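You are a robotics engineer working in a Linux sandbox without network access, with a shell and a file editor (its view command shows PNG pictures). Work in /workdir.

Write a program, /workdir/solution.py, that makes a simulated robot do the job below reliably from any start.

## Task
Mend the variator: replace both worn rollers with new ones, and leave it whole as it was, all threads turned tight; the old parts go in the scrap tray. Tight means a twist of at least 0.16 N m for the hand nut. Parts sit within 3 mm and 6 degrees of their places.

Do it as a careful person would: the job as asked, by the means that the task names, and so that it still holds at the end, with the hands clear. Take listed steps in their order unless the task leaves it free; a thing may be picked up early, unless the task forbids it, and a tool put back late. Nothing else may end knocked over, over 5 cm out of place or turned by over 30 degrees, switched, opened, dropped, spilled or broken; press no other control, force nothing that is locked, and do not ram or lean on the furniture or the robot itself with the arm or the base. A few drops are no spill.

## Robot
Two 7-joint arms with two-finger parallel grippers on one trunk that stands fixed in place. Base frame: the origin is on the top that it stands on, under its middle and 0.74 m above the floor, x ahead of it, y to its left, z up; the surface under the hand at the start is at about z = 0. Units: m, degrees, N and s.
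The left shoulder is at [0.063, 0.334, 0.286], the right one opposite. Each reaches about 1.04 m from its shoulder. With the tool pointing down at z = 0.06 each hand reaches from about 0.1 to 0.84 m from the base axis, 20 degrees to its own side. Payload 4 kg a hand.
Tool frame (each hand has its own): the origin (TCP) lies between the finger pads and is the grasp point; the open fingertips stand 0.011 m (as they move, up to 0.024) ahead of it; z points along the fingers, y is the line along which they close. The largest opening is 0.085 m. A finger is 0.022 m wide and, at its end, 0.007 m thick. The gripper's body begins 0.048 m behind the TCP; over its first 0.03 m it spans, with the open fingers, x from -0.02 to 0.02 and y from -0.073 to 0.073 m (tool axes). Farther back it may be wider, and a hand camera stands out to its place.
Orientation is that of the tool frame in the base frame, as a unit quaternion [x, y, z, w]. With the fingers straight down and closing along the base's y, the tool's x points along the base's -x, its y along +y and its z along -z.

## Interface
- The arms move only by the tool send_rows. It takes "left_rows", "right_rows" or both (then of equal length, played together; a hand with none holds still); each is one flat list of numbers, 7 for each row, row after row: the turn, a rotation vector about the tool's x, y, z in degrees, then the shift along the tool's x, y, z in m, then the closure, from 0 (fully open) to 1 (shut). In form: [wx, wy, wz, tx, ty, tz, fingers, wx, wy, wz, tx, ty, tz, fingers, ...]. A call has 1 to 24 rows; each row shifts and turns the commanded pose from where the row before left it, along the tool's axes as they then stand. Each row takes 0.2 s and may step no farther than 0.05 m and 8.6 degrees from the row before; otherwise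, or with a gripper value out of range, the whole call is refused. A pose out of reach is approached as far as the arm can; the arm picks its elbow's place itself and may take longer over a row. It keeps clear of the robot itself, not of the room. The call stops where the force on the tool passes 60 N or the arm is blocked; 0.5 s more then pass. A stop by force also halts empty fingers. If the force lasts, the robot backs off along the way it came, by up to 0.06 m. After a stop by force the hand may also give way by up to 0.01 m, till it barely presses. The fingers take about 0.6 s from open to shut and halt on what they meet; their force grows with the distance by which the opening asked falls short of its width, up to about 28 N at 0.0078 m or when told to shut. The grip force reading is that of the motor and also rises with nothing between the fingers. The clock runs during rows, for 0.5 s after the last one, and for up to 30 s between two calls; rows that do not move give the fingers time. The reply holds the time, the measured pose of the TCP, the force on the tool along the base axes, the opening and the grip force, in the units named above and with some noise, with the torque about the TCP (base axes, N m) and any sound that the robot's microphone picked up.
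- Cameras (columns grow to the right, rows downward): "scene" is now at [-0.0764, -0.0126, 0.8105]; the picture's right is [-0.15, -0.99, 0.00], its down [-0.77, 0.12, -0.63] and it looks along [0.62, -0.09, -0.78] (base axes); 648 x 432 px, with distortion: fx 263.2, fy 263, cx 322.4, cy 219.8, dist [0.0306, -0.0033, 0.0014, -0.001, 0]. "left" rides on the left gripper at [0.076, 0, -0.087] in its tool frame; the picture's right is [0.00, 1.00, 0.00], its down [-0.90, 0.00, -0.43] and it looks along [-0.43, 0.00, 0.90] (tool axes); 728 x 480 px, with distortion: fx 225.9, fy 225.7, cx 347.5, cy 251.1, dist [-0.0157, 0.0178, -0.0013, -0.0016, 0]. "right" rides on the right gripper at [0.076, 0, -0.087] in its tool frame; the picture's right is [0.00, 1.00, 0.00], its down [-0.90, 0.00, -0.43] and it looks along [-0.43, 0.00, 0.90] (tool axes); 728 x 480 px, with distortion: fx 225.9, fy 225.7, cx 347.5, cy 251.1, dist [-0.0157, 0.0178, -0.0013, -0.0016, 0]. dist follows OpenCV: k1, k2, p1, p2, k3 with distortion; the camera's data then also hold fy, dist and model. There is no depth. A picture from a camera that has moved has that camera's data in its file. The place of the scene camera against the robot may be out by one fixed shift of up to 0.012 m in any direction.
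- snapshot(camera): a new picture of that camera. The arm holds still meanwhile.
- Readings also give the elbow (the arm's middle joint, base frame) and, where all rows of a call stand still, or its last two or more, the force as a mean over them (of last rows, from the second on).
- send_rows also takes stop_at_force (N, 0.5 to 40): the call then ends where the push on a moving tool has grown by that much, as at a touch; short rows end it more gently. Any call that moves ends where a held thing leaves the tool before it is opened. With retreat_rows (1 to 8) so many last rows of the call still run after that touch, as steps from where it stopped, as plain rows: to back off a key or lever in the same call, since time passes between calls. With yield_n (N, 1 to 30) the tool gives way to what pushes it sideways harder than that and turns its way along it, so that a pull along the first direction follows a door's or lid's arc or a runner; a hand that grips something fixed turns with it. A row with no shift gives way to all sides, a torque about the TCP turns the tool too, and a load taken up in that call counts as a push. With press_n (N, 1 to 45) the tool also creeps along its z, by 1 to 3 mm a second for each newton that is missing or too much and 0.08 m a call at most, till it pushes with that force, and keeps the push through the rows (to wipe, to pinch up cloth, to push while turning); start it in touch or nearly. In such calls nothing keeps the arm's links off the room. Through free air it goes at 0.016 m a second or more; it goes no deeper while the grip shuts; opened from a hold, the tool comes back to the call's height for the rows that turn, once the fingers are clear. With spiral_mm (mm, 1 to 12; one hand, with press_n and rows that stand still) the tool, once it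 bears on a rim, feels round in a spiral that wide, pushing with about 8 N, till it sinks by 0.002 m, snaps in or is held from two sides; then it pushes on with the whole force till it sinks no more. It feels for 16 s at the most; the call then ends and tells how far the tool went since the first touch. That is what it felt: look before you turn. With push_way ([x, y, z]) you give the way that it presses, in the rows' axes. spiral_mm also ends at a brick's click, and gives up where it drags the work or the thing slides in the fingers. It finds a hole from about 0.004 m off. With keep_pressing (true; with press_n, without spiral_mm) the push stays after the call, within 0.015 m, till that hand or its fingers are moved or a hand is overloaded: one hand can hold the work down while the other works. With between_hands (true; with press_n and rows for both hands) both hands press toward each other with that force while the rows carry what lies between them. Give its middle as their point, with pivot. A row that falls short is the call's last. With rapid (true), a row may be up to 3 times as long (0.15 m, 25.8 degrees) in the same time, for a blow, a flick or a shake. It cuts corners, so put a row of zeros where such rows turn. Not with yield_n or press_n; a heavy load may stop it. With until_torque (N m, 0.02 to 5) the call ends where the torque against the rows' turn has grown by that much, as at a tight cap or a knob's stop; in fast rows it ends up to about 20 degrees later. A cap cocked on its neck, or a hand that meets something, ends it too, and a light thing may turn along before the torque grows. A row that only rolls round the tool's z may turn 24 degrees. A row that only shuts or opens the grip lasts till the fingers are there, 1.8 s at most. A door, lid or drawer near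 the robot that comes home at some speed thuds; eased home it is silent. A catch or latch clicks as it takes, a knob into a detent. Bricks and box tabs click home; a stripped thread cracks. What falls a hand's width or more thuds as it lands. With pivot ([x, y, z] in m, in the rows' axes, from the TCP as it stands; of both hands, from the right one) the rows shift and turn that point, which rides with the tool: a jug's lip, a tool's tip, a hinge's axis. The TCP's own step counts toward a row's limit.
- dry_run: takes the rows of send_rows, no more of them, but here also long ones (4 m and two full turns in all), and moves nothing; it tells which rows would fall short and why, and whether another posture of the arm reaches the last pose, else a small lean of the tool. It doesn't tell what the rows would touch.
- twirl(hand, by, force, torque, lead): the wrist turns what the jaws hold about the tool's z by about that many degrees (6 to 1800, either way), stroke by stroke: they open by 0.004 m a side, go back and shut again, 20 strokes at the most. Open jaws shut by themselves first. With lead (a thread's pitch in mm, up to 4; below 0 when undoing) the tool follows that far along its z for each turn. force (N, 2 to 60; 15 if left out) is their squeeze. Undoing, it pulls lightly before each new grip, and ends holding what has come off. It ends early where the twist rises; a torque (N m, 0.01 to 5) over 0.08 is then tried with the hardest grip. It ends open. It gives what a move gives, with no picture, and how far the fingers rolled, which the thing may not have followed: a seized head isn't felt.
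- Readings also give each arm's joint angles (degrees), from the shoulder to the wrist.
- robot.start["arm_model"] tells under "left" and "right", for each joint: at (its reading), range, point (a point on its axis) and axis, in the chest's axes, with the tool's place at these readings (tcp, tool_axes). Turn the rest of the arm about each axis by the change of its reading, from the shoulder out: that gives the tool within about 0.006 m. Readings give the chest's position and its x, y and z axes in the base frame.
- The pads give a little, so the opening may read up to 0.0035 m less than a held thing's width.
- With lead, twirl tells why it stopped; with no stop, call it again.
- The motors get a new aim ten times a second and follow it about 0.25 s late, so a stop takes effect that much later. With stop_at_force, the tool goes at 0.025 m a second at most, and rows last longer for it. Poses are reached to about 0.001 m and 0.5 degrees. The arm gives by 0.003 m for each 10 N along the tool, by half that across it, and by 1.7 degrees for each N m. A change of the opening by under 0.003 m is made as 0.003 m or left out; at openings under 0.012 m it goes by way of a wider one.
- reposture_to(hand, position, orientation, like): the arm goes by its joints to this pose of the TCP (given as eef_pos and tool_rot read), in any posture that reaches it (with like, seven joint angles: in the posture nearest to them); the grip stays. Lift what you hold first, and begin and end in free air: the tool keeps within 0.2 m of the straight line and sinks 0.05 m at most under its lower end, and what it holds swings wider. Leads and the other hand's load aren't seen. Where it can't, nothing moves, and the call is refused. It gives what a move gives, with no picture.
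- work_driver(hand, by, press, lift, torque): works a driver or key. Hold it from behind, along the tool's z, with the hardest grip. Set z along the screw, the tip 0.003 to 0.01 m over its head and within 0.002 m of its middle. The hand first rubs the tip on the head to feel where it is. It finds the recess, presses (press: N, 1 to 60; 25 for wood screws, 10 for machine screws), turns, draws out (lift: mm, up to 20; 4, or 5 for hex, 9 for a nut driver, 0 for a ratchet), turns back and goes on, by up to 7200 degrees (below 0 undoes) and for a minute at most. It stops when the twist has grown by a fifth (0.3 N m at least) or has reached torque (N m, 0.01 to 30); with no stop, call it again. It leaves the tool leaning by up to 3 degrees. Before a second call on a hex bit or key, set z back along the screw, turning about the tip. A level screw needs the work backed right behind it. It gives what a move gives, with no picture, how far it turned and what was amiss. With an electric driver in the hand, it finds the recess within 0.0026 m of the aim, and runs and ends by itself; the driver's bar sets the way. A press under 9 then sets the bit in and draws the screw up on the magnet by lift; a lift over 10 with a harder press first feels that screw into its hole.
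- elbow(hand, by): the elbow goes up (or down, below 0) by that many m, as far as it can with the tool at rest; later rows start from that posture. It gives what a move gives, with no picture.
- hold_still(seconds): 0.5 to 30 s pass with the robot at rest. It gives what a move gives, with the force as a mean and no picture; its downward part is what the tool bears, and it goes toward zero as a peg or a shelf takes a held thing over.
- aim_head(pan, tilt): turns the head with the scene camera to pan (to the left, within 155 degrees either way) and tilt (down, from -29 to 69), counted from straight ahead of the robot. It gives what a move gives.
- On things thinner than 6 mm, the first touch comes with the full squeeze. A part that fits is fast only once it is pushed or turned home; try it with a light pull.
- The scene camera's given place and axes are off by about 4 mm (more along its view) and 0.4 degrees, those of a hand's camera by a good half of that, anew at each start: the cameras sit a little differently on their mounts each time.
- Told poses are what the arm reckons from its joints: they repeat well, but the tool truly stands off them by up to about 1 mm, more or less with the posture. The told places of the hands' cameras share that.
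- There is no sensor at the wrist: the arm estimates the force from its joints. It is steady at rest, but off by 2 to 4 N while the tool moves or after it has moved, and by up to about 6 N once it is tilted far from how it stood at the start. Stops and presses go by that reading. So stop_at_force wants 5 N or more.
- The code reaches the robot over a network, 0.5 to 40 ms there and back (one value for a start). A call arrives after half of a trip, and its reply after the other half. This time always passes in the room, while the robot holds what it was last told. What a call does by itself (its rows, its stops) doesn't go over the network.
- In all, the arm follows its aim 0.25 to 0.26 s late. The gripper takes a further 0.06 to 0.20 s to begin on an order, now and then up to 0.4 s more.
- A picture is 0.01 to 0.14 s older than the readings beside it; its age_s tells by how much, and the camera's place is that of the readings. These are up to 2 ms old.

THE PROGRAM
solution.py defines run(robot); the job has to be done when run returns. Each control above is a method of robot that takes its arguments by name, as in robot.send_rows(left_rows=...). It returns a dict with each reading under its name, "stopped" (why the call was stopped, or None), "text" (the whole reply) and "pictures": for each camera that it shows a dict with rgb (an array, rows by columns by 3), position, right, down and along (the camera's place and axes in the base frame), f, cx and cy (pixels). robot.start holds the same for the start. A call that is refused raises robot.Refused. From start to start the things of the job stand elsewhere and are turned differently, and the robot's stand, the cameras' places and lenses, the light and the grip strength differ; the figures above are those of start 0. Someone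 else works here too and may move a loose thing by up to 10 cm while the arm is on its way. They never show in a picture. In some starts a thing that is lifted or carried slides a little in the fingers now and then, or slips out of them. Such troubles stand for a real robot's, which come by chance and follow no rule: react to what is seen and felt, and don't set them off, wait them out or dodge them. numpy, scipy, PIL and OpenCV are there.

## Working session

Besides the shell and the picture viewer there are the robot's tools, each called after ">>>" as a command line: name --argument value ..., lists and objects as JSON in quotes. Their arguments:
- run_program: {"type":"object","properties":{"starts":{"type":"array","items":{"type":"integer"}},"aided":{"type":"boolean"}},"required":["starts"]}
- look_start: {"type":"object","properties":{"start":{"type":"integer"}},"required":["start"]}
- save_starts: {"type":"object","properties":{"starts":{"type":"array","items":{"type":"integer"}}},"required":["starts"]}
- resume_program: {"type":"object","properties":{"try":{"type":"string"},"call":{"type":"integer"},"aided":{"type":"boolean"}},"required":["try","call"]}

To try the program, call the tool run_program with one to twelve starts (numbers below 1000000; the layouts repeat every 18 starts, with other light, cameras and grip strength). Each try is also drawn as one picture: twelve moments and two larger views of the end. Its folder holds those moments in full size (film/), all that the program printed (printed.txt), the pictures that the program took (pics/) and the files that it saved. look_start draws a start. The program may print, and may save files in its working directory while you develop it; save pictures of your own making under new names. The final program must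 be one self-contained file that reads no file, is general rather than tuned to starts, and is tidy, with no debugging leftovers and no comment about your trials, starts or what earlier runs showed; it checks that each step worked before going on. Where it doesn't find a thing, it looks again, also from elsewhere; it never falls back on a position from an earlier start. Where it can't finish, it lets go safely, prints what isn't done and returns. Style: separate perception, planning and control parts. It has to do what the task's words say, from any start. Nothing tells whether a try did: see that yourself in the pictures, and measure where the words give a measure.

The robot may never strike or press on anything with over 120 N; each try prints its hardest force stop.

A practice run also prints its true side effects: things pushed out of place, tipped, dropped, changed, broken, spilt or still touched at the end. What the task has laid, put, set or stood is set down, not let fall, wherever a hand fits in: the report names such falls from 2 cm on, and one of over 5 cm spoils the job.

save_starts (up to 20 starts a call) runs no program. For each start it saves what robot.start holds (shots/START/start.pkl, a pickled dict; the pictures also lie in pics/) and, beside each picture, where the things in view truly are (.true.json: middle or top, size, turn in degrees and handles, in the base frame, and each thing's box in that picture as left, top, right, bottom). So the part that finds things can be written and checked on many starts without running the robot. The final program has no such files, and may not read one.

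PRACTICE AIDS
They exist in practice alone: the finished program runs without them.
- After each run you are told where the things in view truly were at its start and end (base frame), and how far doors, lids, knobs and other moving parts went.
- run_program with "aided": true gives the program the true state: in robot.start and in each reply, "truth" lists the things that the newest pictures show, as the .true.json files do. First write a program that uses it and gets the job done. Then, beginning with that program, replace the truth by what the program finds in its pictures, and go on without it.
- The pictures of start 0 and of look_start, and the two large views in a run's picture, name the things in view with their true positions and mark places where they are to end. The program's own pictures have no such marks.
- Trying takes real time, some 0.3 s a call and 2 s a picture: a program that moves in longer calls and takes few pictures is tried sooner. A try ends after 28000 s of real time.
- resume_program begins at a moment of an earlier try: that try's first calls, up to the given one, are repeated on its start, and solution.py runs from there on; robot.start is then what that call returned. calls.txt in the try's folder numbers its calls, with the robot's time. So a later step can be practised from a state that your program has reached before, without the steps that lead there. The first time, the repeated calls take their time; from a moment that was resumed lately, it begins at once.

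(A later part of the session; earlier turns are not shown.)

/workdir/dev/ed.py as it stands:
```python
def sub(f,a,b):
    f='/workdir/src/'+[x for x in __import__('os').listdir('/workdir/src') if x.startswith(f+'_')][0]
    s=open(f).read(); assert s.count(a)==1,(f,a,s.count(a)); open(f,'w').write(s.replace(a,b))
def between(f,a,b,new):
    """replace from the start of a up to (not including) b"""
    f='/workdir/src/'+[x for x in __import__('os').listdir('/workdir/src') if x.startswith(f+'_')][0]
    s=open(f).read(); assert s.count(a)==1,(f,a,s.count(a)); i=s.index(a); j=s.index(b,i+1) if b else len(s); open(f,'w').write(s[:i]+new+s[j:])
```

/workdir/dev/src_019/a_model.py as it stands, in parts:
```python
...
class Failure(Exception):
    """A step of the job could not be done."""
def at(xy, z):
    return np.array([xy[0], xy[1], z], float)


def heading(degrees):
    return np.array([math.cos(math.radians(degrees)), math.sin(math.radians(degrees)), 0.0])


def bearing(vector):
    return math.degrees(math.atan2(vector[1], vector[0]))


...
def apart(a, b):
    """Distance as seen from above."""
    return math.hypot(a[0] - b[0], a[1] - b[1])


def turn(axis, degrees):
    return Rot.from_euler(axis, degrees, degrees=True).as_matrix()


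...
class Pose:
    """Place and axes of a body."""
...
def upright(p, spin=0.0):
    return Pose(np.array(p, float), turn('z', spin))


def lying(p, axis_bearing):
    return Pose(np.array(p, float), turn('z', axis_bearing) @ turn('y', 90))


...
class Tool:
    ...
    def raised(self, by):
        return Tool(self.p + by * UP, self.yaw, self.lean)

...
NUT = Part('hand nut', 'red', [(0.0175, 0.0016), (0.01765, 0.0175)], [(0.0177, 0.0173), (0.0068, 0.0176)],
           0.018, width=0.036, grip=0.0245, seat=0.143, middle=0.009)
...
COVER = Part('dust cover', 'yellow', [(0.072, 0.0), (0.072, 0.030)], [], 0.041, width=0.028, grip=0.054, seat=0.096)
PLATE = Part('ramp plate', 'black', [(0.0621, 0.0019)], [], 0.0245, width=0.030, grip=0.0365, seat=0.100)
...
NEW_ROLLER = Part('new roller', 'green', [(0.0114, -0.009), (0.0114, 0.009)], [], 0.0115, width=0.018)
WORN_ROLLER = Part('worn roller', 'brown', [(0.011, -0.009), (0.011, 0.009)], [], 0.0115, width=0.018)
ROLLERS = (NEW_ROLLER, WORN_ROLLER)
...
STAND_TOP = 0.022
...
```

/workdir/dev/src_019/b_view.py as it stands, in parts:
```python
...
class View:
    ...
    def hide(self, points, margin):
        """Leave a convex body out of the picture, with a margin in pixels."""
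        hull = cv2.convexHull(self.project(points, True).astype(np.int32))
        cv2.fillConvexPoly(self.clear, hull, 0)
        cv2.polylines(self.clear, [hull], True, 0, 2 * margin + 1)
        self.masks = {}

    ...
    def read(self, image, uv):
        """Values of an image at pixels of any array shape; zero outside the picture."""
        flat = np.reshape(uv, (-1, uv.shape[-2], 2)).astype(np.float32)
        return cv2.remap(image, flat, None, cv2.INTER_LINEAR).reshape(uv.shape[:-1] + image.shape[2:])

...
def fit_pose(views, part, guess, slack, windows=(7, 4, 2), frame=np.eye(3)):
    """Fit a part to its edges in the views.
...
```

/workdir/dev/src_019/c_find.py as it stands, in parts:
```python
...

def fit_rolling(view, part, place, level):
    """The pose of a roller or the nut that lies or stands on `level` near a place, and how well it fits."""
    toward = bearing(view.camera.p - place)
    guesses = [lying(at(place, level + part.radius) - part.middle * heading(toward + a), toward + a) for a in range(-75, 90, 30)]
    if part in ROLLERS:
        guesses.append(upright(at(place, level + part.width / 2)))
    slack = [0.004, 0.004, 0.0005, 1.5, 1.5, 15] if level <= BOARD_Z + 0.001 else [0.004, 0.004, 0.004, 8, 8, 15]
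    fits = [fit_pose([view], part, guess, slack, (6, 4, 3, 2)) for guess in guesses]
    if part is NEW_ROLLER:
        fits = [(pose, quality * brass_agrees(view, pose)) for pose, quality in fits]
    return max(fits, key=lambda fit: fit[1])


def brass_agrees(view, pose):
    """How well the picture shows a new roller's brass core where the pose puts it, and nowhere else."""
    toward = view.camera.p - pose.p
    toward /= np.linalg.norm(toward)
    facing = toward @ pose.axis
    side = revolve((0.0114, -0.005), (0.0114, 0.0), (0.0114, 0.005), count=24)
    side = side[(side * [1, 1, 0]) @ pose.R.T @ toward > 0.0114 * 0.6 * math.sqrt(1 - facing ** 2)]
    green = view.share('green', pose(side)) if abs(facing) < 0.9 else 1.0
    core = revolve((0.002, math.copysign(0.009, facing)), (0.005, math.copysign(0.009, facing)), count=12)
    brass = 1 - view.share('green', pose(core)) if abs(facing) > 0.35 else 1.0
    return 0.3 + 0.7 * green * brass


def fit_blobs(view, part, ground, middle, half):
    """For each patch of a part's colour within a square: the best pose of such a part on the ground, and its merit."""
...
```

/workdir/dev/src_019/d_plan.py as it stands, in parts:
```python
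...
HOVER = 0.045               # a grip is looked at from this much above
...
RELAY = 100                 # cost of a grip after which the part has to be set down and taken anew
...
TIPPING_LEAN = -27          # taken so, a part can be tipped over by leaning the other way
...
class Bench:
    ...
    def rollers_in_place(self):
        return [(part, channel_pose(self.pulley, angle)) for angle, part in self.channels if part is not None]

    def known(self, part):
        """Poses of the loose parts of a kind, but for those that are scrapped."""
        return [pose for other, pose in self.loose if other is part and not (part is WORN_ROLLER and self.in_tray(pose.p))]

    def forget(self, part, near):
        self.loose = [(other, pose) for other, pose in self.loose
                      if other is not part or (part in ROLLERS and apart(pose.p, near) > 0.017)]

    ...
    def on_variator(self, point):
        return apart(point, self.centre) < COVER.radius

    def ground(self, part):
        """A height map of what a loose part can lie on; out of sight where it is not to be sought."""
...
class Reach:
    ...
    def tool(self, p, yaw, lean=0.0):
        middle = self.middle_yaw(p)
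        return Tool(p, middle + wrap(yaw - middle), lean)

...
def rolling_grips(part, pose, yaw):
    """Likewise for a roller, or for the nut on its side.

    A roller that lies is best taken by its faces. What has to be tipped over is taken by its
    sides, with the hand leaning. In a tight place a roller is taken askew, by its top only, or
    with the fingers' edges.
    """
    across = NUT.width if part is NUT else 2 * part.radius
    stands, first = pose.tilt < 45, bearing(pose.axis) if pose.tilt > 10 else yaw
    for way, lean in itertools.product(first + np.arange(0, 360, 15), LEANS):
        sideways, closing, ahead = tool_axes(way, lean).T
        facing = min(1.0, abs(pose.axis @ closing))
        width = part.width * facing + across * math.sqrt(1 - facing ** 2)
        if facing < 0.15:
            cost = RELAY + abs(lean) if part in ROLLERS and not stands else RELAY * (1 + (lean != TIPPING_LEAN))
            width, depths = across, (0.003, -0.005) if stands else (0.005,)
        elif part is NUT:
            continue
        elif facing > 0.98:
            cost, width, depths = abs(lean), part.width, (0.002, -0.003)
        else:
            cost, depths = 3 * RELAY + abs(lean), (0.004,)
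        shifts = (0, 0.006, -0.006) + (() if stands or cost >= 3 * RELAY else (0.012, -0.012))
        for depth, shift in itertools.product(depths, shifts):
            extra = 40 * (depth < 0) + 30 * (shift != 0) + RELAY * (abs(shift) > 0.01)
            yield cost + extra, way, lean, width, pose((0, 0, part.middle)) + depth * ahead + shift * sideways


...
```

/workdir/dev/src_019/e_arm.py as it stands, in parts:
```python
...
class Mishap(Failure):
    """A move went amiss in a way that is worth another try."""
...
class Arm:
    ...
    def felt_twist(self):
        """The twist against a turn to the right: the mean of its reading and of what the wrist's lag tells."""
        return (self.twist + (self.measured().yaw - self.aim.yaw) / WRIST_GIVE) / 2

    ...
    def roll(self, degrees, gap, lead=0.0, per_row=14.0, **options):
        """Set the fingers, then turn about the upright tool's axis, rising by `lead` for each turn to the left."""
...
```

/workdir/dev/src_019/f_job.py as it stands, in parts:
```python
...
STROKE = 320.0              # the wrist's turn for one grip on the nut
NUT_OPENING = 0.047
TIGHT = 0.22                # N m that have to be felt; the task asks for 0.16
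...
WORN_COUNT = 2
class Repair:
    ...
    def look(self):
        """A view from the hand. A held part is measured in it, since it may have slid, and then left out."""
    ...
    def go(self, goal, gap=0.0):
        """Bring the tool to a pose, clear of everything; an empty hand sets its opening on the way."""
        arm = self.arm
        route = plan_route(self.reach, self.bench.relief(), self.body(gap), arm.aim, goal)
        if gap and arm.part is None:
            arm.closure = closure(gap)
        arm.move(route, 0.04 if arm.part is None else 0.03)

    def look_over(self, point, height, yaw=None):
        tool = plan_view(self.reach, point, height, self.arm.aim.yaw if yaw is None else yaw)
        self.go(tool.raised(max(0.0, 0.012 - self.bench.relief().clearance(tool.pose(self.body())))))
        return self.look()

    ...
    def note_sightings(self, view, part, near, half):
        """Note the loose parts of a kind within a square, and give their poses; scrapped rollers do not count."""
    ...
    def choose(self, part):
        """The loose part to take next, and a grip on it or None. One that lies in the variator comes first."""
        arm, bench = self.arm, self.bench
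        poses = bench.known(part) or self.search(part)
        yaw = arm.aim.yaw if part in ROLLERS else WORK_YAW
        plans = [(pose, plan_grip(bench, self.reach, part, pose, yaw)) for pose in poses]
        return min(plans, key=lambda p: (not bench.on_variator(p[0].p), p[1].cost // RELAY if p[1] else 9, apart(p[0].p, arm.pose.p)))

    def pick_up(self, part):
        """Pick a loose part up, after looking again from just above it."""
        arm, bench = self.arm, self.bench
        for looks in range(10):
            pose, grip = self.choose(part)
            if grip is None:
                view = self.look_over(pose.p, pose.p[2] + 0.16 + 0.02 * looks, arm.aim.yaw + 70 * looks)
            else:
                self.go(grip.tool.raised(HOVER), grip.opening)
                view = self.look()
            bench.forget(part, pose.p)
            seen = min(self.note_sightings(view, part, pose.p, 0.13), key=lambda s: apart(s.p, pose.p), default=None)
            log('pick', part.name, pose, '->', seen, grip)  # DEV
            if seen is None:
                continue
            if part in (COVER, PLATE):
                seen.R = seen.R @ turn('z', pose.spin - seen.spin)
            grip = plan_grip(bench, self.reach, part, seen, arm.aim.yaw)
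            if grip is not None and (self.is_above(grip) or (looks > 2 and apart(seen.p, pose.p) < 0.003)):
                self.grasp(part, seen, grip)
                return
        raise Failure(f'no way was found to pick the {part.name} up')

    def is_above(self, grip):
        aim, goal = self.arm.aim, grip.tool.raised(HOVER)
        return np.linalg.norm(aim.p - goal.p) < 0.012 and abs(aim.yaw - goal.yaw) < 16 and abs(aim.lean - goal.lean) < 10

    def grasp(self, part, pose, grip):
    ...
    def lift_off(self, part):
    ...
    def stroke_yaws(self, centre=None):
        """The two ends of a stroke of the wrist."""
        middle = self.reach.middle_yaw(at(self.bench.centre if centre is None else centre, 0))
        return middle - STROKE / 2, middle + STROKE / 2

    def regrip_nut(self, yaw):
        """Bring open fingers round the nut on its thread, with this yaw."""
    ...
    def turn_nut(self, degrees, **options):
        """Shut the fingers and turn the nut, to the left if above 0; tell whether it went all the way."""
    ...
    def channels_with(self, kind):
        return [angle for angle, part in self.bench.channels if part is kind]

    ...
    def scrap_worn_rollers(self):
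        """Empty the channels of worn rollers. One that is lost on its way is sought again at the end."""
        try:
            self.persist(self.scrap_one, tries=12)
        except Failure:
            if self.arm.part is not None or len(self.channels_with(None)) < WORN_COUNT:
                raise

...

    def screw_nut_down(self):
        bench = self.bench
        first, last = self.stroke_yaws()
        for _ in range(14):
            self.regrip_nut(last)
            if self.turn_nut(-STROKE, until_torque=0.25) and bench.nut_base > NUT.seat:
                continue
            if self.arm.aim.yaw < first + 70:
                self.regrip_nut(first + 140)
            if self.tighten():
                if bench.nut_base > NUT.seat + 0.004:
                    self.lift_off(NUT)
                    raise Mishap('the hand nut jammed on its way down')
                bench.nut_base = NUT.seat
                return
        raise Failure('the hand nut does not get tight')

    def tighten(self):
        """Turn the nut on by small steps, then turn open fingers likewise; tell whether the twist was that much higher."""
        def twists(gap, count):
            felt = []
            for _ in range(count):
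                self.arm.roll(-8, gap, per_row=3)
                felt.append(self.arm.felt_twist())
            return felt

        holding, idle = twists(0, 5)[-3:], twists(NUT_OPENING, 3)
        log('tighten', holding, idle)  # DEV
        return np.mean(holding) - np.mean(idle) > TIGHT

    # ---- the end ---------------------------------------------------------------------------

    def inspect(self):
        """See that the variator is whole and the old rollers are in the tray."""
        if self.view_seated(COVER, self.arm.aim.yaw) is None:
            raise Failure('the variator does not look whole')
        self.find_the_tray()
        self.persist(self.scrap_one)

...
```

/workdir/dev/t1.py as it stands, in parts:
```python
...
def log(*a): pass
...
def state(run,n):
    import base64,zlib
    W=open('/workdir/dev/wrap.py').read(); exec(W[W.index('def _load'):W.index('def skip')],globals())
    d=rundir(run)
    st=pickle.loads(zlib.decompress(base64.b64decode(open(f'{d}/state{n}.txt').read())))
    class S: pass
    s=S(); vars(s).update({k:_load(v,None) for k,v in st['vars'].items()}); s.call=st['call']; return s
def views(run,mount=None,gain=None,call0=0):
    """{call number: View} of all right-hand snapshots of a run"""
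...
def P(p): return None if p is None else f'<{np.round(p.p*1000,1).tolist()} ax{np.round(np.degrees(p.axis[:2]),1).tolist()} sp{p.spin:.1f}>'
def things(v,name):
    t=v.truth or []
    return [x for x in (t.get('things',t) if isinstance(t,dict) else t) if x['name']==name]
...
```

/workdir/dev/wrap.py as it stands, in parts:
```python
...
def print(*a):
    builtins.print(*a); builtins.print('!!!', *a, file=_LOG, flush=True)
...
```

```bash
cd /workdir; cat > /tmp/e.py <<'E'
exec(open('dev/ed.py').read())
between('f','    def pick_up(self','    def is_above','''    def pick_up(self, part):
        """Pick a loose part up, after looking again from just above it."""
        arm, bench = self.arm, self.bench
        before = None
        for looks in range(10):
            pose, grip = self.choose(part)
            log('pick', part.name, pose, grip)  # DEV
            if grip is None:
                view = self.look_over(pose.p, pose.p[2] + 0.16 + 0.02 * looks, arm.aim.yaw + 70 * looks)
            elif looks and (self.is_above(grip) or (looks > 2 and apart(pose.p, before.p) < 0.003)):
                self.grasp(part, pose, grip)
                return
            else:
                self.go(grip.tool.raised(HOVER), grip.opening)
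                view = self.look()
            bench.forget(part, pose.p)
            for seen in self.note_sightings(view, part, pose.p, 0.13):
                if part in (COVER, PLATE):
                    seen.R = seen.R @ turn('z', pose.spin - seen.spin)
            before = pose
        raise Failure(f'no way was found to pick the {part.name} up')

''')
sub('f','''            if self.arm.part is not None or len(self.channels_with(None)) < WORN_COUNT:
                raise''','''            astray = any(self.bench.on_variator(pose.p) for pose in self.bench.known(WORN_ROLLER))
            if astray or self.arm.part is not None or len(self.channels_with(None)) < WORN_COUNT:
                raise''')
between('f','    def screw_nut_down','    # ---- the end','''    def screw_nut_down(self):
        bench = self.bench
        for _ in range(14):
            self.regrip_nut(self.stroke_yaws()[1])
            if self.turn_nut(-STROKE, until_torque=0.25) and bench.nut_base > NUT.seat:
                continue
            if all(self.tighten() for _ in range(2)):
                if bench.nut_base > NUT.seat + 0.004:
                    self.lift_off(NUT)
                    raise Mishap('the hand nut jammed on its way down')
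                bench.nut_base = NUT.seat
                return
        raise Failure('the hand nut does not get tight')

    def tighten(self):
        """Turn the nut on by small steps, then open fingers likewise; tell whether its twist was enough higher."""
        def twists(gap, count):
            felt = []
            for _ in range(count):
                self.arm.roll(-8, gap, per_row=3)
                felt.append(self.arm.felt_twist())
            return felt

        end = self.stroke_yaws()[0]
        if self.arm.aim.yaw < end + 70:
            self.regrip_nut(end + 140)
        holding, idle = twists(0, 5)[-3:], twists(NUT_OPENING, 3)
        log('tighten', holding, idle)  # DEV
        return np.mean(holding) - np.mean(idle) > TIGHT

''')
between('c','def fit_rolling','def brass_agrees','''def fit_rolling(view, part, place, level):
    """The pose of a roller or the nut that rests on `level` near a place, and how well it fits."""
    toward = bearing(view.camera.p - place)
    guesses = [lying(at(place, level + part.radius) - part.middle * heading(way), way)
               for way in toward + np.arange(-75, 90, 30)]
    slack = [0.004, 0.004, 0.0005, 1.5, 1.5, 15]
    if part in ROLLERS:
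        guesses.append(upright(at(place, level + part.width / 2)))
    if part in ROLLERS and level > STAND_TOP + 0.001:
        guesses += [Pose(at(place, level + part.radius), turn('z', way) @ turn('y', 45)) for way in range(0, 360, 60)]
        slack = [0.004, 0.004, 0.004, 15, 15, 15]
    fits = [fit_pose([view], part, guess, slack, (6, 4, 3, 2)) for guess in guesses]
    if part is NEW_ROLLER:
        fits = [(pose, quality * brass_agrees(view, pose)) for pose, quality in fits]
    return max(fits, key=lambda fit: fit[1])


''')
sub('d','''            cost = RELAY + abs(lean) if part in ROLLERS and not stands else RELAY * (1 + (lean != TIPPING_LEAN))
''','''            cost = RELAY * (1 + (lean != TIPPING_LEAN)) if to_tip else RELAY + abs(lean)
''')
sub('d','''    stands, first = pose.tilt < 45, bearing(pose.axis) if pose.tilt > 10 else yaw
''','''    stands, first = pose.tilt < 45, bearing(pose.axis) if pose.tilt > 10 else yaw
    to_tip = part is NUT or (part is NEW_ROLLER and pose.tilt < 15)
''')
E
python /tmp/e.py; cat > /tmp/a.py <<'E'
exec(open('/workdir/dev/t1.py').read())
import time
V=views('018_start24'); s=state('018_start24',6); b=s.bench
b.loose=[(q,p) for q,p in b.loose if not b.on_variator(p.p)]
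for k in [k for k in V if 118<k<260][:36]:
    v=V[k]; t=[x for x in things(v,'worn roller') if x['centre'][2]>0.06]
    for roller,pose in b.rollers_in_place(): v.hide(pose(roller.outline),3)
    t0=time.time(); f=fit_blobs(v,WORN_ROLLER,b.ground(WORN_ROLLER).under,v.camera.p,0.3)
    print(k,(t[0]['centre'],t[0]['tilt']) if t else None,[(P(p)[:48],round(m,2)) for p,m in f if m>0.3],f'{time.time()-t0:.1f}')
E
python /tmp/a.py
```

```text
122 ([0.52, -0.272, 0.101], 145) [('<[519.4, -272.5, 92.5] ax[17.8, -32.1] sp-61.8>', 0.93)] 0.2
124 ([0.52, -0.272, 0.101], 145) [] 0.0
126 ([0.52, -0.272, 0.101], 145) [('<[518.2, -269.9, 103.6] ax[1.9, -13.6] sp-1.1>', 0.83)] 0.1
128 ([0.52, -0.272, 0.101], 145) [('<[580.2, -344.0, 10.9] ax[-18.7, 54.2] sp114.3>', 0.65)] 0.1
130 None [] 0.0
132 ([0.52, -0.272, 0.101], 145) [('<[518.8, -270.8, 103.3] ax[3.4, -11.1] sp2.3>', 0.82)] 0.1
134 ([0.52, -0.272, 0.101], 145) [('<[529.0, -288.6, 120.1] ax[-10.0, 40.7] sp120.2>', 0.46)] 0.1
136 ([0.52, -0.272, 0.101], 145) [('<[519.9, -271.7, 92.2] ax[10.2, -41.9] sp-59.1>', 0.84)] 0.1
138 ([0.52, -0.272, 0.101], 145) [('<[519.0, -270.3, 91.8] ax[-12.1, 44.9] sp121.6>', 0.94)] 0.1
140 ([0.52, -0.272, 0.101], 145) [('<[519.3, -271.5, 91.7] ax[18.5, -42.9] sp-58.2>', 0.79)] 0.1
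142 ([0.52, -0.272, 0.101], 145) [('<[519.1, -271.5, 91.5] ax[5.5, -18.5] sp6.6>', 0.78)] 0.1
144 ([0.52, -0.272, 0.101], 145) [('<[526.3, -293.0, 117.9] ax[2.9, 0.2] sp-1.6>', 0.47)] 0.2
146 ([0.52, -0.272, 0.101], 145) [('<[526.7, -291.6, 118.1] ax[0.4, 14.7] sp0.6>', 0.67)] 0.2
153 ([0.521, -0.272, 0.101], 145) [('<[521.1, -273.2, 92.7] ax[-10.9, 42.2] sp123.8>', 0.85)] 0.1
155 ([0.521, -0.272, 0.101], 145) [] 0.0
157 ([0.521, -0.272, 0.101], 145) [] 0.1
159 ([0.521, -0.272, 0.101], 145) [('<[527.7, -289.9, 121.5] ax[1.0, 37.2] sp60.4>', 0.38)] 0.2
161 ([0.521, -0.272, 0.101], 145) [] 0.1
163 ([0.521, -0.272, 0.101], 145) [('<[527.8, -291.4, 121.3] ax[-8.5, 41.3] sp119.1>', 0.54)] 0.1
165 ([0.521, -0.272, 0.101], 145) [('<[520.9, -271.8, 102.5] ax[56.5, 9.6] sp13.4>', 0.61)] 0.1
172 ([0.52, -0.272, 0.101], 144) [('<[520.2, -273.5, 92.1] ax[16.4, -31.9] sp-62.3>', 0.8)] 0.2
174 ([0.52, -0.272, 0.101], 144) [] 0.0
176 ([0.52, -0.272, 0.101], 144) [('<[520.3, -272.0, 92.2] ax[-9.0, 34.7] sp118.0>', 0.79)] 0.1
178 ([0.52, -0.272, 0.101], 144) [] 0.1
180 ([0.52, -0.272, 0.101], 144) [('<[520.6, -271.8, 92.4] ax[10.1, -40.9] sp-65.4>', 0.79)] 0.1
182 ([0.52, -0.272, 0.101], 144) [('<[371.8, -122.4, 58.6] ax[1.9, 2.9] sp-0.3>', 0.46), ('<[516.9, -272.7, 103.3] ax[-19.3, 39.7] sp118.6>', 0.62)] 0.3
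184 None [] 0.0
186 ([0.52, -0.272, 0.101], 144) [] 0.1
188 ([0.52, -0.272, 0.101], 144) [('<[519.1, -270.6, 91.3] ax[-11.6, 44.7] sp117.9>', 0.94)] 0.1
190 ([0.52, -0.272, 0.101], 144) [('<[529.7, -317.0, 18.0] ax[-0.0, -0.0] sp0.1>', 0.38)] 0.1
192 ([0.52, -0.272, 0.101], 144) [('<[519.6, -271.6, 91.9] ax[-12.2, 33.5] sp116.3>', 0.86)] 0.1
195 ([0.52, -0.272, 0.101], 144) [('<[526.6, -290.9, 121.6] ax[-8.6, 38.2] sp118.3>', 0.5)] 0.2
197 ([0.52, -0.272, 0.101], 144) [] 0.1
199 ([0.52, -0.272, 0.101], 144) [('<[525.9, -291.8, 120.1] ax[56.5, 9.5] sp-157.1>', 0.45)] 0.3
201 ([0.52, -0.272, 0.101], 144) [('<[520.5, -272.0, 92.1] ax[12.0, -40.2] sp-59.0>', 0.81)] 0.1
203 ([0.52, -0.272, 0.101], 144) [('<[529.4, -290.8, 121.5] ax[49.7, -6.1] sp2.9>', 0.41)] 0.2
```

```bash
cd /workdir; ls; wc -l src/*; diff -r dev/src_019 src | head -300
```

```text
build.py
dev
last.sh
m_left0.png
m_left1.png
m_right0.png
m_right1.png
m_scene0.png
m_scene1.png
mont.py
pics
runs
shots
solution.py
src
start0
v.png
v1.png
v2.png
  219 src/a_model.py
  245 src/b_view.py
  309 src/c_find.py
  436 src/d_plan.py
  159 src/e_arm.py
  668 src/f_job.py
 2036 total
diff -r dev/src_019/c_find.py src/c_find.py
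153c153
<     """The pose of a roller or the nut that lies or stands on `level` near a place, and how well it fits."""
---
>     """The pose of a roller or the nut that rests on `level` near a place, and how well it fits."""
155c155,157
<     guesses = [lying(at(place, level + part.radius) - part.middle * heading(toward + a), toward + a) for a in range(-75, 90, 30)]
---
>     guesses = [lying(at(place, level + part.radius) - part.middle * heading(way), way)
>                for way in toward + np.arange(-75, 90, 30)]
>     slack = [0.004, 0.004, 0.0005, 1.5, 1.5, 15]
158c160,162
<     slack = [0.004, 0.004, 0.0005, 1.5, 1.5, 15] if level <= BOARD_Z + 0.001 else [0.004, 0.004, 0.004, 8, 8, 15]
---
>     if part in ROLLERS and level > STAND_TOP + 0.001:
>         guesses += [Pose(at(place, level + part.radius), turn('z', way) @ turn('y', 45)) for way in range(0, 360, 60)]
>         slack = [0.004, 0.004, 0.004, 15, 15, 15]
diff -r dev/src_019/d_plan.py src/d_plan.py
263a264
>     to_tip = part is NUT or (part is NEW_ROLLER and pose.tilt < 15)
269c270
<             cost = RELAY + abs(lean) if part in ROLLERS and not stands else RELAY * (1 + (lean != TIPPING_LEAN))
---
>             cost = RELAY * (1 + (lean != TIPPING_LEAN)) if to_tip else RELAY + abs(lean)
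diff -r dev/src_019/f_job.py src/f_job.py
231a232
>         before = None
233a235
>             log('pick', part.name, pose, grip)  # DEV
235a238,240
>             elif looks and (self.is_above(grip) or (looks > 2 and apart(pose.p, before.p) < 0.003)):
>                 self.grasp(part, pose, grip)
>                 return
240,249c245,248
<             seen = min(self.note_sightings(view, part, pose.p, 0.13), key=lambda s: apart(s.p, pose.p), default=None)
<             log('pick', part.name, pose, '->', seen, grip)  # DEV
<             if seen is None:
<                 continue
<             if part in (COVER, PLATE):
<                 seen.R = seen.R @ turn('z', pose.spin - seen.spin)
<             grip = plan_grip(bench, self.reach, part, seen, arm.aim.yaw)
<             if grip is not None and (self.is_above(grip) or (looks > 2 and apart(seen.p, pose.p) < 0.003)):
<                 self.grasp(part, seen, grip)
<                 return
---
>             for seen in self.note_sightings(view, part, pose.p, 0.13):
>                 if part in (COVER, PLATE):
>                     seen.R = seen.R @ turn('z', pose.spin - seen.spin)
>             before = pose
465c464,465
<             if self.arm.part is not None or len(self.channels_with(None)) < WORN_COUNT:
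---
>             astray = any(self.bench.on_variator(pose.p) for pose in self.bench.known(WORN_ROLLER))
>             if astray or self.arm.part is not None or len(self.channels_with(None)) < WORN_COUNT:
594d593
<         first, last = self.stroke_yaws()
596c595
<             self.regrip_nut(last)
---
>             self.regrip_nut(self.stroke_yaws()[1])
599,601c598
<             if self.arm.aim.yaw < first + 70:
<                 self.regrip_nut(first + 140)
<             if self.tighten():
---
>             if all(self.tighten() for _ in range(2)):
610c607
<         """Turn the nut on by small steps, then turn open fingers likewise; tell whether the twist was that much higher."""
---
>         """Turn the nut on by small steps, then open fingers likewise; tell whether its twist was enough higher."""
617a615,617
>         end = self.stroke_yaws()[0]
>         if self.arm.aim.yaw < end + 70:
>             self.regrip_nut(end + 140)
```

```bash
cd /workdir; cat src/a_model.py src/b_view.py
```

```text
"""Mend the variator: take it apart, swap the worn rollers for new ones, and build it up again.

The right hand does the work and sees with its own camera. The file has five parts: what the
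hand and the parts look like, perception, planning, control, and the job itself.
Units are metres and degrees, in the robot's base frame unless stated otherwise.
"""
import functools
import itertools
import math
from dataclasses import dataclass

import cv2
import numpy as np
from scipy.optimize import least_squares
from scipy.spatial.transform import Rotation as Rot

# ======================================================================================
# Models of the hand and of the parts
# ======================================================================================

UP = np.array([0.0, 0.0, 1.0])
FULL_GAP = 0.0851
CAMERA_AHEAD = 0.076        # the hand camera's place along the tool's x ...
CAMERA_ABOVE = 0.087        # ... and behind the TCP
BOARD_Z = 0.009


class Failure(Exception):
    """A step of the job could not be done."""


def at(xy, z):
    return np.array([xy[0], xy[1], z], float)


def heading(degrees):
    return np.array([math.cos(math.radians(degrees)), math.sin(math.radians(degrees)), 0.0])


def bearing(vector):
    return math.degrees(math.atan2(vector[1], vector[0]))


def wrap(degrees, period=360.0):
    return (degrees + period / 2) % period - period / 2


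def apart(a, b):
    """Distance as seen from above."""
    return math.hypot(a[0] - b[0], a[1] - b[1])


def turn(axis, degrees):
    return Rot.from_euler(axis, degrees, degrees=True).as_matrix()


@dataclass
class Pose:
    """Place and axes of a body."""
    p: np.ndarray
    R: np.ndarray

    def __call__(self, points):
        return np.asarray(points) @ self.R.T + self.p

    def __mul__(self, other):
        return Pose(self(other.p), self.R @ other.R)

    def inverse(self):
        return Pose(-self.R.T @ self.p, self.R.T)

    @property
    def axis(self):
        return self.R[:, 2]

    @property
    def spin(self):
        return bearing(self.R[:, 0])

    @property
    def tilt(self):
        """Angle between the body's axis and the vertical, either way up."""
        return math.degrees(math.acos(min(1.0, abs(self.R[2, 2]))))


def upright(p, spin=0.0):
    return Pose(np.array(p, float), turn('z', spin))


def lying(p, axis_bearing):
    return Pose(np.array(p, float), turn('z', axis_bearing) @ turn('y', 90))


def tool_axes(yaw, lean=0.0):
    """Fingers down; the camera on the side that bears yaw + 180; a lean above 0 lifts the camera."""
    return turn('z', yaw) @ turn('y', 180 + lean)


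@dataclass
class Tool:
    """A pose of the TCP. The yaw is not wrapped: it follows the wrist joint."""
    p: np.ndarray
    yaw: float
    lean: float = 0.0

    @property
    def pose(self):
        return Pose(self.p, tool_axes(self.yaw, self.lean))

    def raised(self, by):
        return Tool(self.p + by * UP, self.yaw, self.lean)

    def at_height(self, z):
        return Tool(at(self.p, z), self.yaw, self.lean)

    def toward(self, other, share):
        return Tool(self.p + share * (other.p - self.p), self.yaw + share * (other.yaw - self.yaw),
                    self.lean + share * (other.lean - self.lean))


def tip_reach(gap):
    """How far the fingertips stand ahead of the TCP."""
    return 0.024 - 0.013 * (gap / FULL_GAP) ** 2.4


def hand_blocks(gap):
    """The fingers and the palm, each as two rectangles (x0, x1, y0, y1, z) in the tool frame."""
    tip, half = tip_reach(gap), gap / 2
    finger = [(0.011, half, half + 0.007, tip), (0.011, half, half + 0.008, tip - 0.022),
              (0.013, half, half + 0.020, tip - 0.038), (0.019, half + 0.001, half + 0.029, tip - 0.050),
              (0.020, 0.008, 0.062 + 0.13 * gap, -0.070)]
    blocks = []
    for side in (1, -1):
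        sections = [(-x, x, side * y0, side * y1, z) for x, y0, y1, z in finger]
        blocks += list(zip(sections, sections[1:]))
    return blocks + [((-0.020, 0.020, -0.035, 0.035, -0.051), (-0.038, 0.038, -0.045, 0.045, -0.085))]


ARM_BLOCKS = [((-0.039, 0.039, -0.039, 0.039, -0.085), (-0.039, 0.039, -0.039, 0.039, -0.20)),
              ((-0.047, 0.047, -0.047, 0.047, -0.20), (-0.047, 0.047, -0.047, 0.047, -0.35)),
              ((0.045, 0.100, -0.048, 0.048, -0.078), (0.045, 0.100, -0.048, 0.048, -0.16))]


def corners(*rectangles):
    return np.array([(x, y, z) for x0, x1, y0, y1, z in rectangles for x in (x0, x1) for y in (y0, y1)])


def revolve(*rings, count=48):
    """Points on circles (radius, height) about the z axis."""
    a = np.linspace(0, 2 * math.pi, count, endpoint=False)
    return np.vstack([np.c_[r * np.cos(a), r * np.sin(a), np.full(count, z)] for r, z in rings])


@dataclass(eq=False)
class Part:
    """A round part. Its origin is the middle of its underside; that of a roller is its very middle."""
    name: str
    colour: str
    rings: list             # (radius, height) of the circles that make its outline; the last is the upper rim
    marks: list             # further circles that show as edges
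    height: float           # of its top over the origin
    width: float = 0.0      # where the fingers take it
    grip: float = 0.0       # height of the TCP over the origin then
    seat: float = 0.0       # height of the origin in the whole variator
    middle: float = 0.0     # height of its very middle over the origin, for one that can roll

    def __post_init__(self):
        self.radius, self.rim = self.rings[-1]
        self.outline = revolve(*self.rings, count=96 if self.radius > 0.03 else 32)
        self.shapes = [(self.outline, self.colour)] + [(revolve(mark), '') for mark in self.marks]


NUT = Part('hand nut', 'red', [(0.0175, 0.0016), (0.01765, 0.0175)], [(0.0177, 0.0173), (0.0068, 0.0176)],
           0.018, width=0.036, grip=0.0245, seat=0.143, middle=0.009)
WASHER = Part('washer', 'steel', [(0.0168, 0.0057)], [(0.0098, 0.0058)], 0.006, width=0.034, grip=0.0235, seat=0.137)
COVER = Part('dust cover', 'yellow', [(0.072, 0.0), (0.072, 0.030)], [], 0.041, width=0.028, grip=0.054, seat=0.096)
PLATE = Part('ramp plate', 'black', [(0.0621, 0.0019)], [], 0.0245, width=0.030, grip=0.0365, seat=0.100)
PULLEY = Part('sliding pulley', '', [(0.0697, 0.0363)], [(0.067, 0.0365), (0.0257, 0.0295)], 0.046, seat=0.066)
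SPINDLE = Part('spindle', '', [(0.005, 0.0155)], [(0.0083, 0.0003)], 0.015, seat=0.140)
NEW_ROLLER = Part('new roller', 'green', [(0.0114, -0.009), (0.0114, 0.009)], [], 0.0115, width=0.018)
WORN_ROLLER = Part('worn roller', 'brown', [(0.011, -0.009), (0.011, 0.009)], [], 0.0115, width=0.018)
ROLLERS = (NEW_ROLLER, WORN_ROLLER)

SPINDLE_TOP = SPINDLE.seat + SPINDLE.height
THREAD_PITCH = 0.002
STAND_HALF = 0.070
STAND_TOP = 0.022
CHANNELS = 6
ROLLER_CIRCLE = 0.0385      # the rollers' distance from the spindle ...
ROLLER_Z = 0.093            # ... and their height in the pulley
WALL_Z = 0.094              # top of the channels' walls ...
WALL_SIDE = 0.0115          # ... and their distance from a channel's middle
POST_CIRCLE = 0.061         # the pulley's three guide posts ...
POST_Z = 0.112              # ... and their top
SHOE_CIRCLE = 0.056         # the ramp plate's guide shoes, in its own frame
SHOE_Z = 0.012
TRAY_FLOOR = 0.004          # over what the tray stands on


@dataclass
class Box:
    """A rectangular thing. Its origin is the middle of its underside."""
    colour: str
    half: np.ndarray
    height: float
    rounding: float         # radius of its corners ...
    taper: float = 0.0      # ... and by how much it is smaller below

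    def __post_init__(self):
        arcs = revolve((self.rounding - self.taper, 0), (self.rounding, self.height), count=16) @ turn('z', 11.25)
        self.shapes = [(arcs + np.sign(arcs) * at(self.half - self.rounding, 0), self.colour)]

    def beyond(self, points):
        """How far points, in the box's own frame, lie outside it as seen from above; below 0 inside."""
        return (np.abs(points[..., :2]) - self.half).max(-1)


BOARD = Box('board', np.array([0.350, 0.165]), BOARD_Z, 0.001)
TRAY = Box('yellow', np.array([0.055, 0.050]), 0.030, 0.006, 0.0013)


# ======================================================================================
# Perception
# ======================================================================================

BOARD_COLOUR = np.array([1.28, 1.0, 0.63])


class View:
    """One picture with its camera model, a mask of the hand, and colour classes."""

    def __init__(self, picture, gap=None, tool=None, mount=np.zeros(6), gain=np.ones(3)):
        self.rgb = picture['rgb']
        self.smooth = cv2.GaussianBlur(self.rgb.astype(np.float32), (0, 0), 0.7)
        self.told = Pose(np.array(picture['position'], float),
                         np.array([picture['right'], picture['down'], picture['along']], float).T)
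        self.focal = np.array([picture['f'], picture.get('fy', picture['f'])])
        self.centre = np.array([picture['cx'], picture['cy']])
        self.dist = np.array(picture.get('dist', np.zeros(5)), float)
        self.gap, self.tool = gap, tool
        self.adjust(mount, gain)

    def place(self, mount):
        """Correct the told place of the camera by a shift and a turn in its own axes."""
        self.camera = self.told * Pose(mount[:3], Rot.from_rotvec(mount[3:]).as_matrix())

    def adjust(self, mount, gain):
        self.place(mount)
        self.gain, self.masks = gain, {}
        self.clear = np.ones(self.rgb.shape[:2], np.float32)
        if self.tool is not None:
            for block in hand_blocks(self.gap):
                self.hide(self.tool(corners(*block)), 2)

    def hide(self, points, margin):
        """Leave a convex body out of the picture, with a margin in pixels."""
        hull = cv2.convexHull(self.project(points, True).astype(np.int32))
        cv2.fillConvexPoly(self.clear, hull, 0)
        cv2.polylines(self.clear, [hull], True, 0, 2 * margin + 1)
        self.masks = {}

    def project(self, points, far_out=False):
        """Pixels of points. Points well outside the field of view go to (-999, -999)."""
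        c = (np.asarray(points) - self.camera.p) @ self.camera.R
        depth = np.maximum(c[..., 2], 1e-3)
        x, y = c[..., 0] / depth, c[..., 1] / depth
        k1, k2, p1, p2, k3 = self.dist
        r2 = np.minimum(x * x + y * y, 4.5)
        k = 1 + r2 * (k1 + r2 * (k2 + r2 * k3))
        uv = np.stack([x * k + 2 * p1 * x * y + p2 * (r2 + 2 * x * x),
                       y * k + 2 * p2 * x * y + p1 * (r2 + 2 * y * y)], -1) * self.focal + self.centre
        return uv if far_out else np.where(((r2 < 4.5) & (c[..., 2] > 1e-3))[..., None], uv, -999.0)

    def on_level(self, uv, z):
        """Where the rays of these pixels meet the level z."""
        plain = cv2.undistortPoints(((np.reshape(uv, (-1, 1, 2)) - self.centre) / self.focal), np.eye(3), self.dist)
        rays = np.c_[plain.reshape(-1, 2), np.ones(len(plain))] @ self.camera.R.T
        return self.camera.p + rays * ((z - self.camera.p[2]) / np.minimum(rays[:, 2], -1e-3))[:, None]

    def read(self, image, uv):
        """Values of an image at pixels of any array shape; zero outside the picture."""
        flat = np.reshape(uv, (-1, uv.shape[-2], 2)).astype(np.float32)
        return cv2.remap(image, flat, None, cv2.INTER_LINEAR).reshape(uv.shape[:-1] + image.shape[2:])

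    def share(self, colour, points):
        """The share of the visible ones among these points that have a colour; 0 if few are visible."""
        uv = self.project(points)
        seen = self.read(self.clear, uv).sum(-1)
        return self.read(self.mask(colour), uv).sum(-1) / np.maximum(seen, 0.2 * uv.shape[-2])

    def mask(self, colour):
        if colour not in self.masks:
            red, green, blue = cv2.split(self.smooth * self.gain.astype(np.float32) + 2)
            r, b = red / green, blue / green
            glare = self.smooth > 238
            rule = {'red': lambda: (r > 1.9) & (red > 30) | glare[..., 0] & (r > 1.25) & (b > 0.78),
                    'green': lambda: (r < 0.85) & (b < 0.95) & (green > 14),
                    'brown': lambda: (r > 1.5) & (r < 2.6) & (b < 0.8) & (red > 25),
                    'yellow': lambda: (r > 1.0) & (r < 1.7) & (b < 0.52) & (red > 40) | glare[..., 1] & (b < 0.85),
                    'board': lambda: (r > 1.12) & (r < 1.45) & (b > 0.52) & (b < 0.675) & (red > 40),
                    'steel': lambda: (r > 0.85) & (r < 1.3) & (b > 0.76) & (b < 1.3),
                    'black': lambda: (r > 0.8) & (r < 1.35) & (b > 0.8) & (b < 1.4) & (green < 130),
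                    'blue': lambda: (r < 0.85) & (b > 1.15)}[colour]
            self.masks[colour] = rule().astype(np.float32) * self.clear
        return self.masks[colour]

    def blobs(self, colour, z, least):
        """Place on the level z and area of each patch of a colour that is larger than `least` square metres."""
        mask = cv2.morphologyEx(self.mask(colour).astype(np.uint8), cv2.MORPH_OPEN, np.ones((2, 2), np.uint8))
        _, _, stats, middles = cv2.connectedComponentsWithStats(mask)
        found = []
        for pixels, uv in zip(stats[1:, cv2.CC_STAT_AREA], middles[1:]):
            if pixels >= 12:
                p = self.on_level(uv, z)[0]
                sight = p - self.camera.p
                area = pixels * (sight @ self.camera.axis) ** 3 / np.linalg.norm(sight) / self.focal[0] ** 2
                if area > least:
                    found.append((p, area))
        return found


class Grid:
    """A square of cells on a level plane."""

    def __init__(self, middle, half, cell):
        self.cell, self.count = cell, 2 * int(half / cell) + 1
        self.origin = np.array(middle[:2]) - cell * (self.count // 2)

    def points(self, z):
        steps = np.arange(self.count) * self.cell
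        x, y = np.meshgrid(self.origin[0] + steps, self.origin[1] + steps)
        return np.stack([x, y, np.full_like(x, z)], -1)

    def index(self, points):
        return np.rint((np.asarray(points)[..., :2] - self.origin) / self.cell).astype(np.int32)

    def peak(self, score):
        _, best, _, where = cv2.minMaxLoc(score)
        return self.origin + self.cell * np.array(where), best


def correlate(image, kernel):
    return cv2.filter2D(image.astype(np.float32), -1, kernel.astype(np.float32), borderType=cv2.BORDER_CONSTANT)


def spot_round(view, part, base, middle, half):
    """Look in a square for an upright part at the height `base`: its rim, filled with its colour."""
    cell = max(part.radius / 30, half / 200, 0.001)
    grid = Grid(middle, half + part.radius, cell)
    uv = view.project(grid.points(base + part.rim))
    top, clear = view.read(view.smooth, uv), view.read(view.clear, uv)
    inner = cv2.erode(clear, np.ones((3, 3)))
    gx, gy = cv2.Sobel(top, -1, 1, 0), cv2.Sobel(top, -1, 0, 1)
    weight = inner / ((gx * gx + gy * gy).sum(2) + 45.0 ** 2)
    steps = np.arange(-int(part.radius / cell) - 2, int(part.radius / cell) + 3) * cell
    x, y = np.meshgrid(steps, steps)
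    r, angle = np.hypot(x, y), np.arctan2(y, x)
    ring = np.exp(-((r - part.radius) / cell) ** 2)
    edge = (correlate((gx * gx - gy * gy).sum(2) * weight, ring * np.cos(2 * angle))
            + correlate(2 * (gx * gy).sum(2) * weight, ring * np.sin(2 * angle)))
    score = np.maximum(edge, 0) / np.maximum(correlate(inner, ring), 0.55 * ring.sum())
    if part.colour:
        face = (r > 0.62 * part.radius) & (r < 0.92 * part.radius)
        fill = correlate(view.read(view.mask(part.colour), uv), face)
        score *= fill / np.maximum(correlate(clear, face), 0.5 * face.sum())
    xy, best = grid.peak(score)
    return upright(at(xy, base)), best


def spot_box(views, box, base, middle, half):
    """Look in a square for a box at the height `base`: its colour inside its upper edge, and not outside."""
    cell, size = math.sqrt(box.half.max()) / 65, float(np.linalg.norm(box.half))
    grid = Grid(middle, half + size, cell)
    coloured = seen = 0
    for view in views:
        uv = view.project(grid.points(base + 0.6 * box.height))
        coloured, seen = coloured + view.read(view.mask(box.colour), uv), seen + view.read(view.clear, uv)
    evidence = (2 * coloured - seen) / np.maximum(seen, 1)
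    spots = Grid((0, 0), size + 6 * cell, cell).points(0)
    found = []
    for spin in np.arange(-90, 90, math.degrees(2.5 * cell / size)):
        beyond = box.beyond(spots @ turn('z', spin))
        scores = [sign * correlate(evidence, band) / np.maximum(correlate(np.minimum(seen, 1), band), 0.45 * band.sum())
                  for sign, band in ((1, (beyond < 0) & (beyond > -5 * cell)), (-1, (beyond > cell) & (beyond < 5 * cell)))]
        xy, score = grid.peak((scores[0] + scores[1]) / 2)
        found.append((upright(at(xy, base), spin), score))
    return max(found, key=lambda f: f[1])


def silhouette(view, pose, shape):
    """Evenly spread points of a convex shape (in its own frame) on its outline, and their normals."""
    uv = view.project(pose(shape), True)
    hull = cv2.convexHull(uv.astype(np.float32), returnPoints=False)[:, 0]
    hull = np.r_[hull, hull[0]]
    run = np.r_[0, np.cumsum(np.linalg.norm(np.diff(uv[hull], axis=0), axis=1))]
    spots = np.linspace(0, run[-1], int(np.clip(run[-1] / 2.5, 24, 160)), endpoint=False)
    points = np.stack([np.interp(spots, run, shape[hull, k]) for k in range(3)], -1)
    along = np.diff(uv[hull], axis=0)[np.searchsorted(run, spots, 'right') - 1]
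    normals = np.c_[along[:, 1], -along[:, 0]] / np.linalg.norm(along, axis=1)[:, None]
    return points, normals


def trace_outline(view, pose, shape, colour, window):
    """Match a shape's outline with edges no farther than `window` pixels from it.

    Gives the outline's points that have an edge, their normals, the edges' pixels, and the
    number of points that were free to be seen (at least two fifths of all).
    """
    points, normals = silhouette(view, pose, shape)
    uv = view.project(pose(points))
    steps = np.arange(-window - 2, window + 2.01, 0.25)
    line = uv[:, None] + steps[None, :, None] * normals[:, None]
    values, clear = view.read(view.smooth, line), view.read(view.clear, line)
    contrast = np.linalg.norm(values[:, 12:-4] - values[:, 4:-12], axis=2)
    merit = contrast * np.exp(-0.5 * (steps[8:-8] / window) ** 2) * (np.minimum(clear[:, :-16], clear[:, 16:]) > 0.5)
    if colour:
        inside = view.read(view.mask(colour), line)
        merit = merit * (0.05 + inside[:, :-16] * (1.2 - inside[:, 16:]))
    crest = np.zeros(contrast.shape, bool)
    crest[:, 1:-1] = (contrast[:, 1:-1] >= contrast[:, :-2]) & (contrast[:, 1:-1] > contrast[:, 2:])
    merit = merit * crest
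    rows, best = np.arange(len(uv)), np.clip(merit.argmax(1), 1, merit.shape[1] - 2)
    a, b, c = (contrast[rows, best + k] for k in (-1, 0, 1))
    offsets = steps[8:-8][best] + 0.125 * (a - c) / np.minimum(a - 2 * b + c, -1e-6)
    good = (merit[rows, best] > 4) & (b > 8)
    free = max((clear[:, len(steps) // 2] > 0.5).sum(), 0.4 * len(uv))
    return points[good], normals[good], (uv + offsets[:, None] * normals)[good], free


def misfit(view, pose, trace):
    points, normals, edges, _ = trace
    return ((view.project(pose(points), True) - edges) * normals).sum(1)


def fit_pose(views, part, guess, slack, windows=(7, 4, 2), frame=np.eye(3)):
    """Fit a part to its edges in the views.

    `slack` tells how far the pose may be from the guess: three shifts and three turns, along
    the axes of `frame`. Gives the pose and the share of the outline that lies on an edge.
    """
    scale = np.r_[slack[:3], np.radians(slack[3:])]

    def posed(x):
        step = x * scale
        return Pose(guess.p + frame @ step[:3], Rot.from_rotvec(frame @ step[3:]).as_matrix() @ guess.R)

    def residuals(x):
        pose = posed(x)
        return np.concatenate([misfit(view, pose, trace) for view, trace in traces])

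    x = np.zeros(6)
    for window in windows:
        shapes = part.shapes if window <= 4 else part.shapes[:1]
        traces = [(view, trace_outline(view, posed(x), *shape, window)) for view in views for shape in shapes]
        r = residuals(x)
        if len(r) < 8:
            return guess, 0.0
        slopes = np.stack([(residuals(x + 1e-3 * e) - r) * 1e3 for e in np.eye(6)], -1)
        step = np.zeros(6)
        for softness in np.geomspace(window, 0.2 * window, 6):
            weights = 1 / (1 + ((r + slopes @ step) / softness) ** 2) ** 2
            step = -np.linalg.solve(slopes.T @ (weights[:, None] * slopes) + np.eye(6), slopes.T @ (weights * r) + x)
        x = x + step
    return posed(x), float((np.abs(residuals(x)) < 1.0).sum() / sum(trace[3] for _, trace in traces))
```

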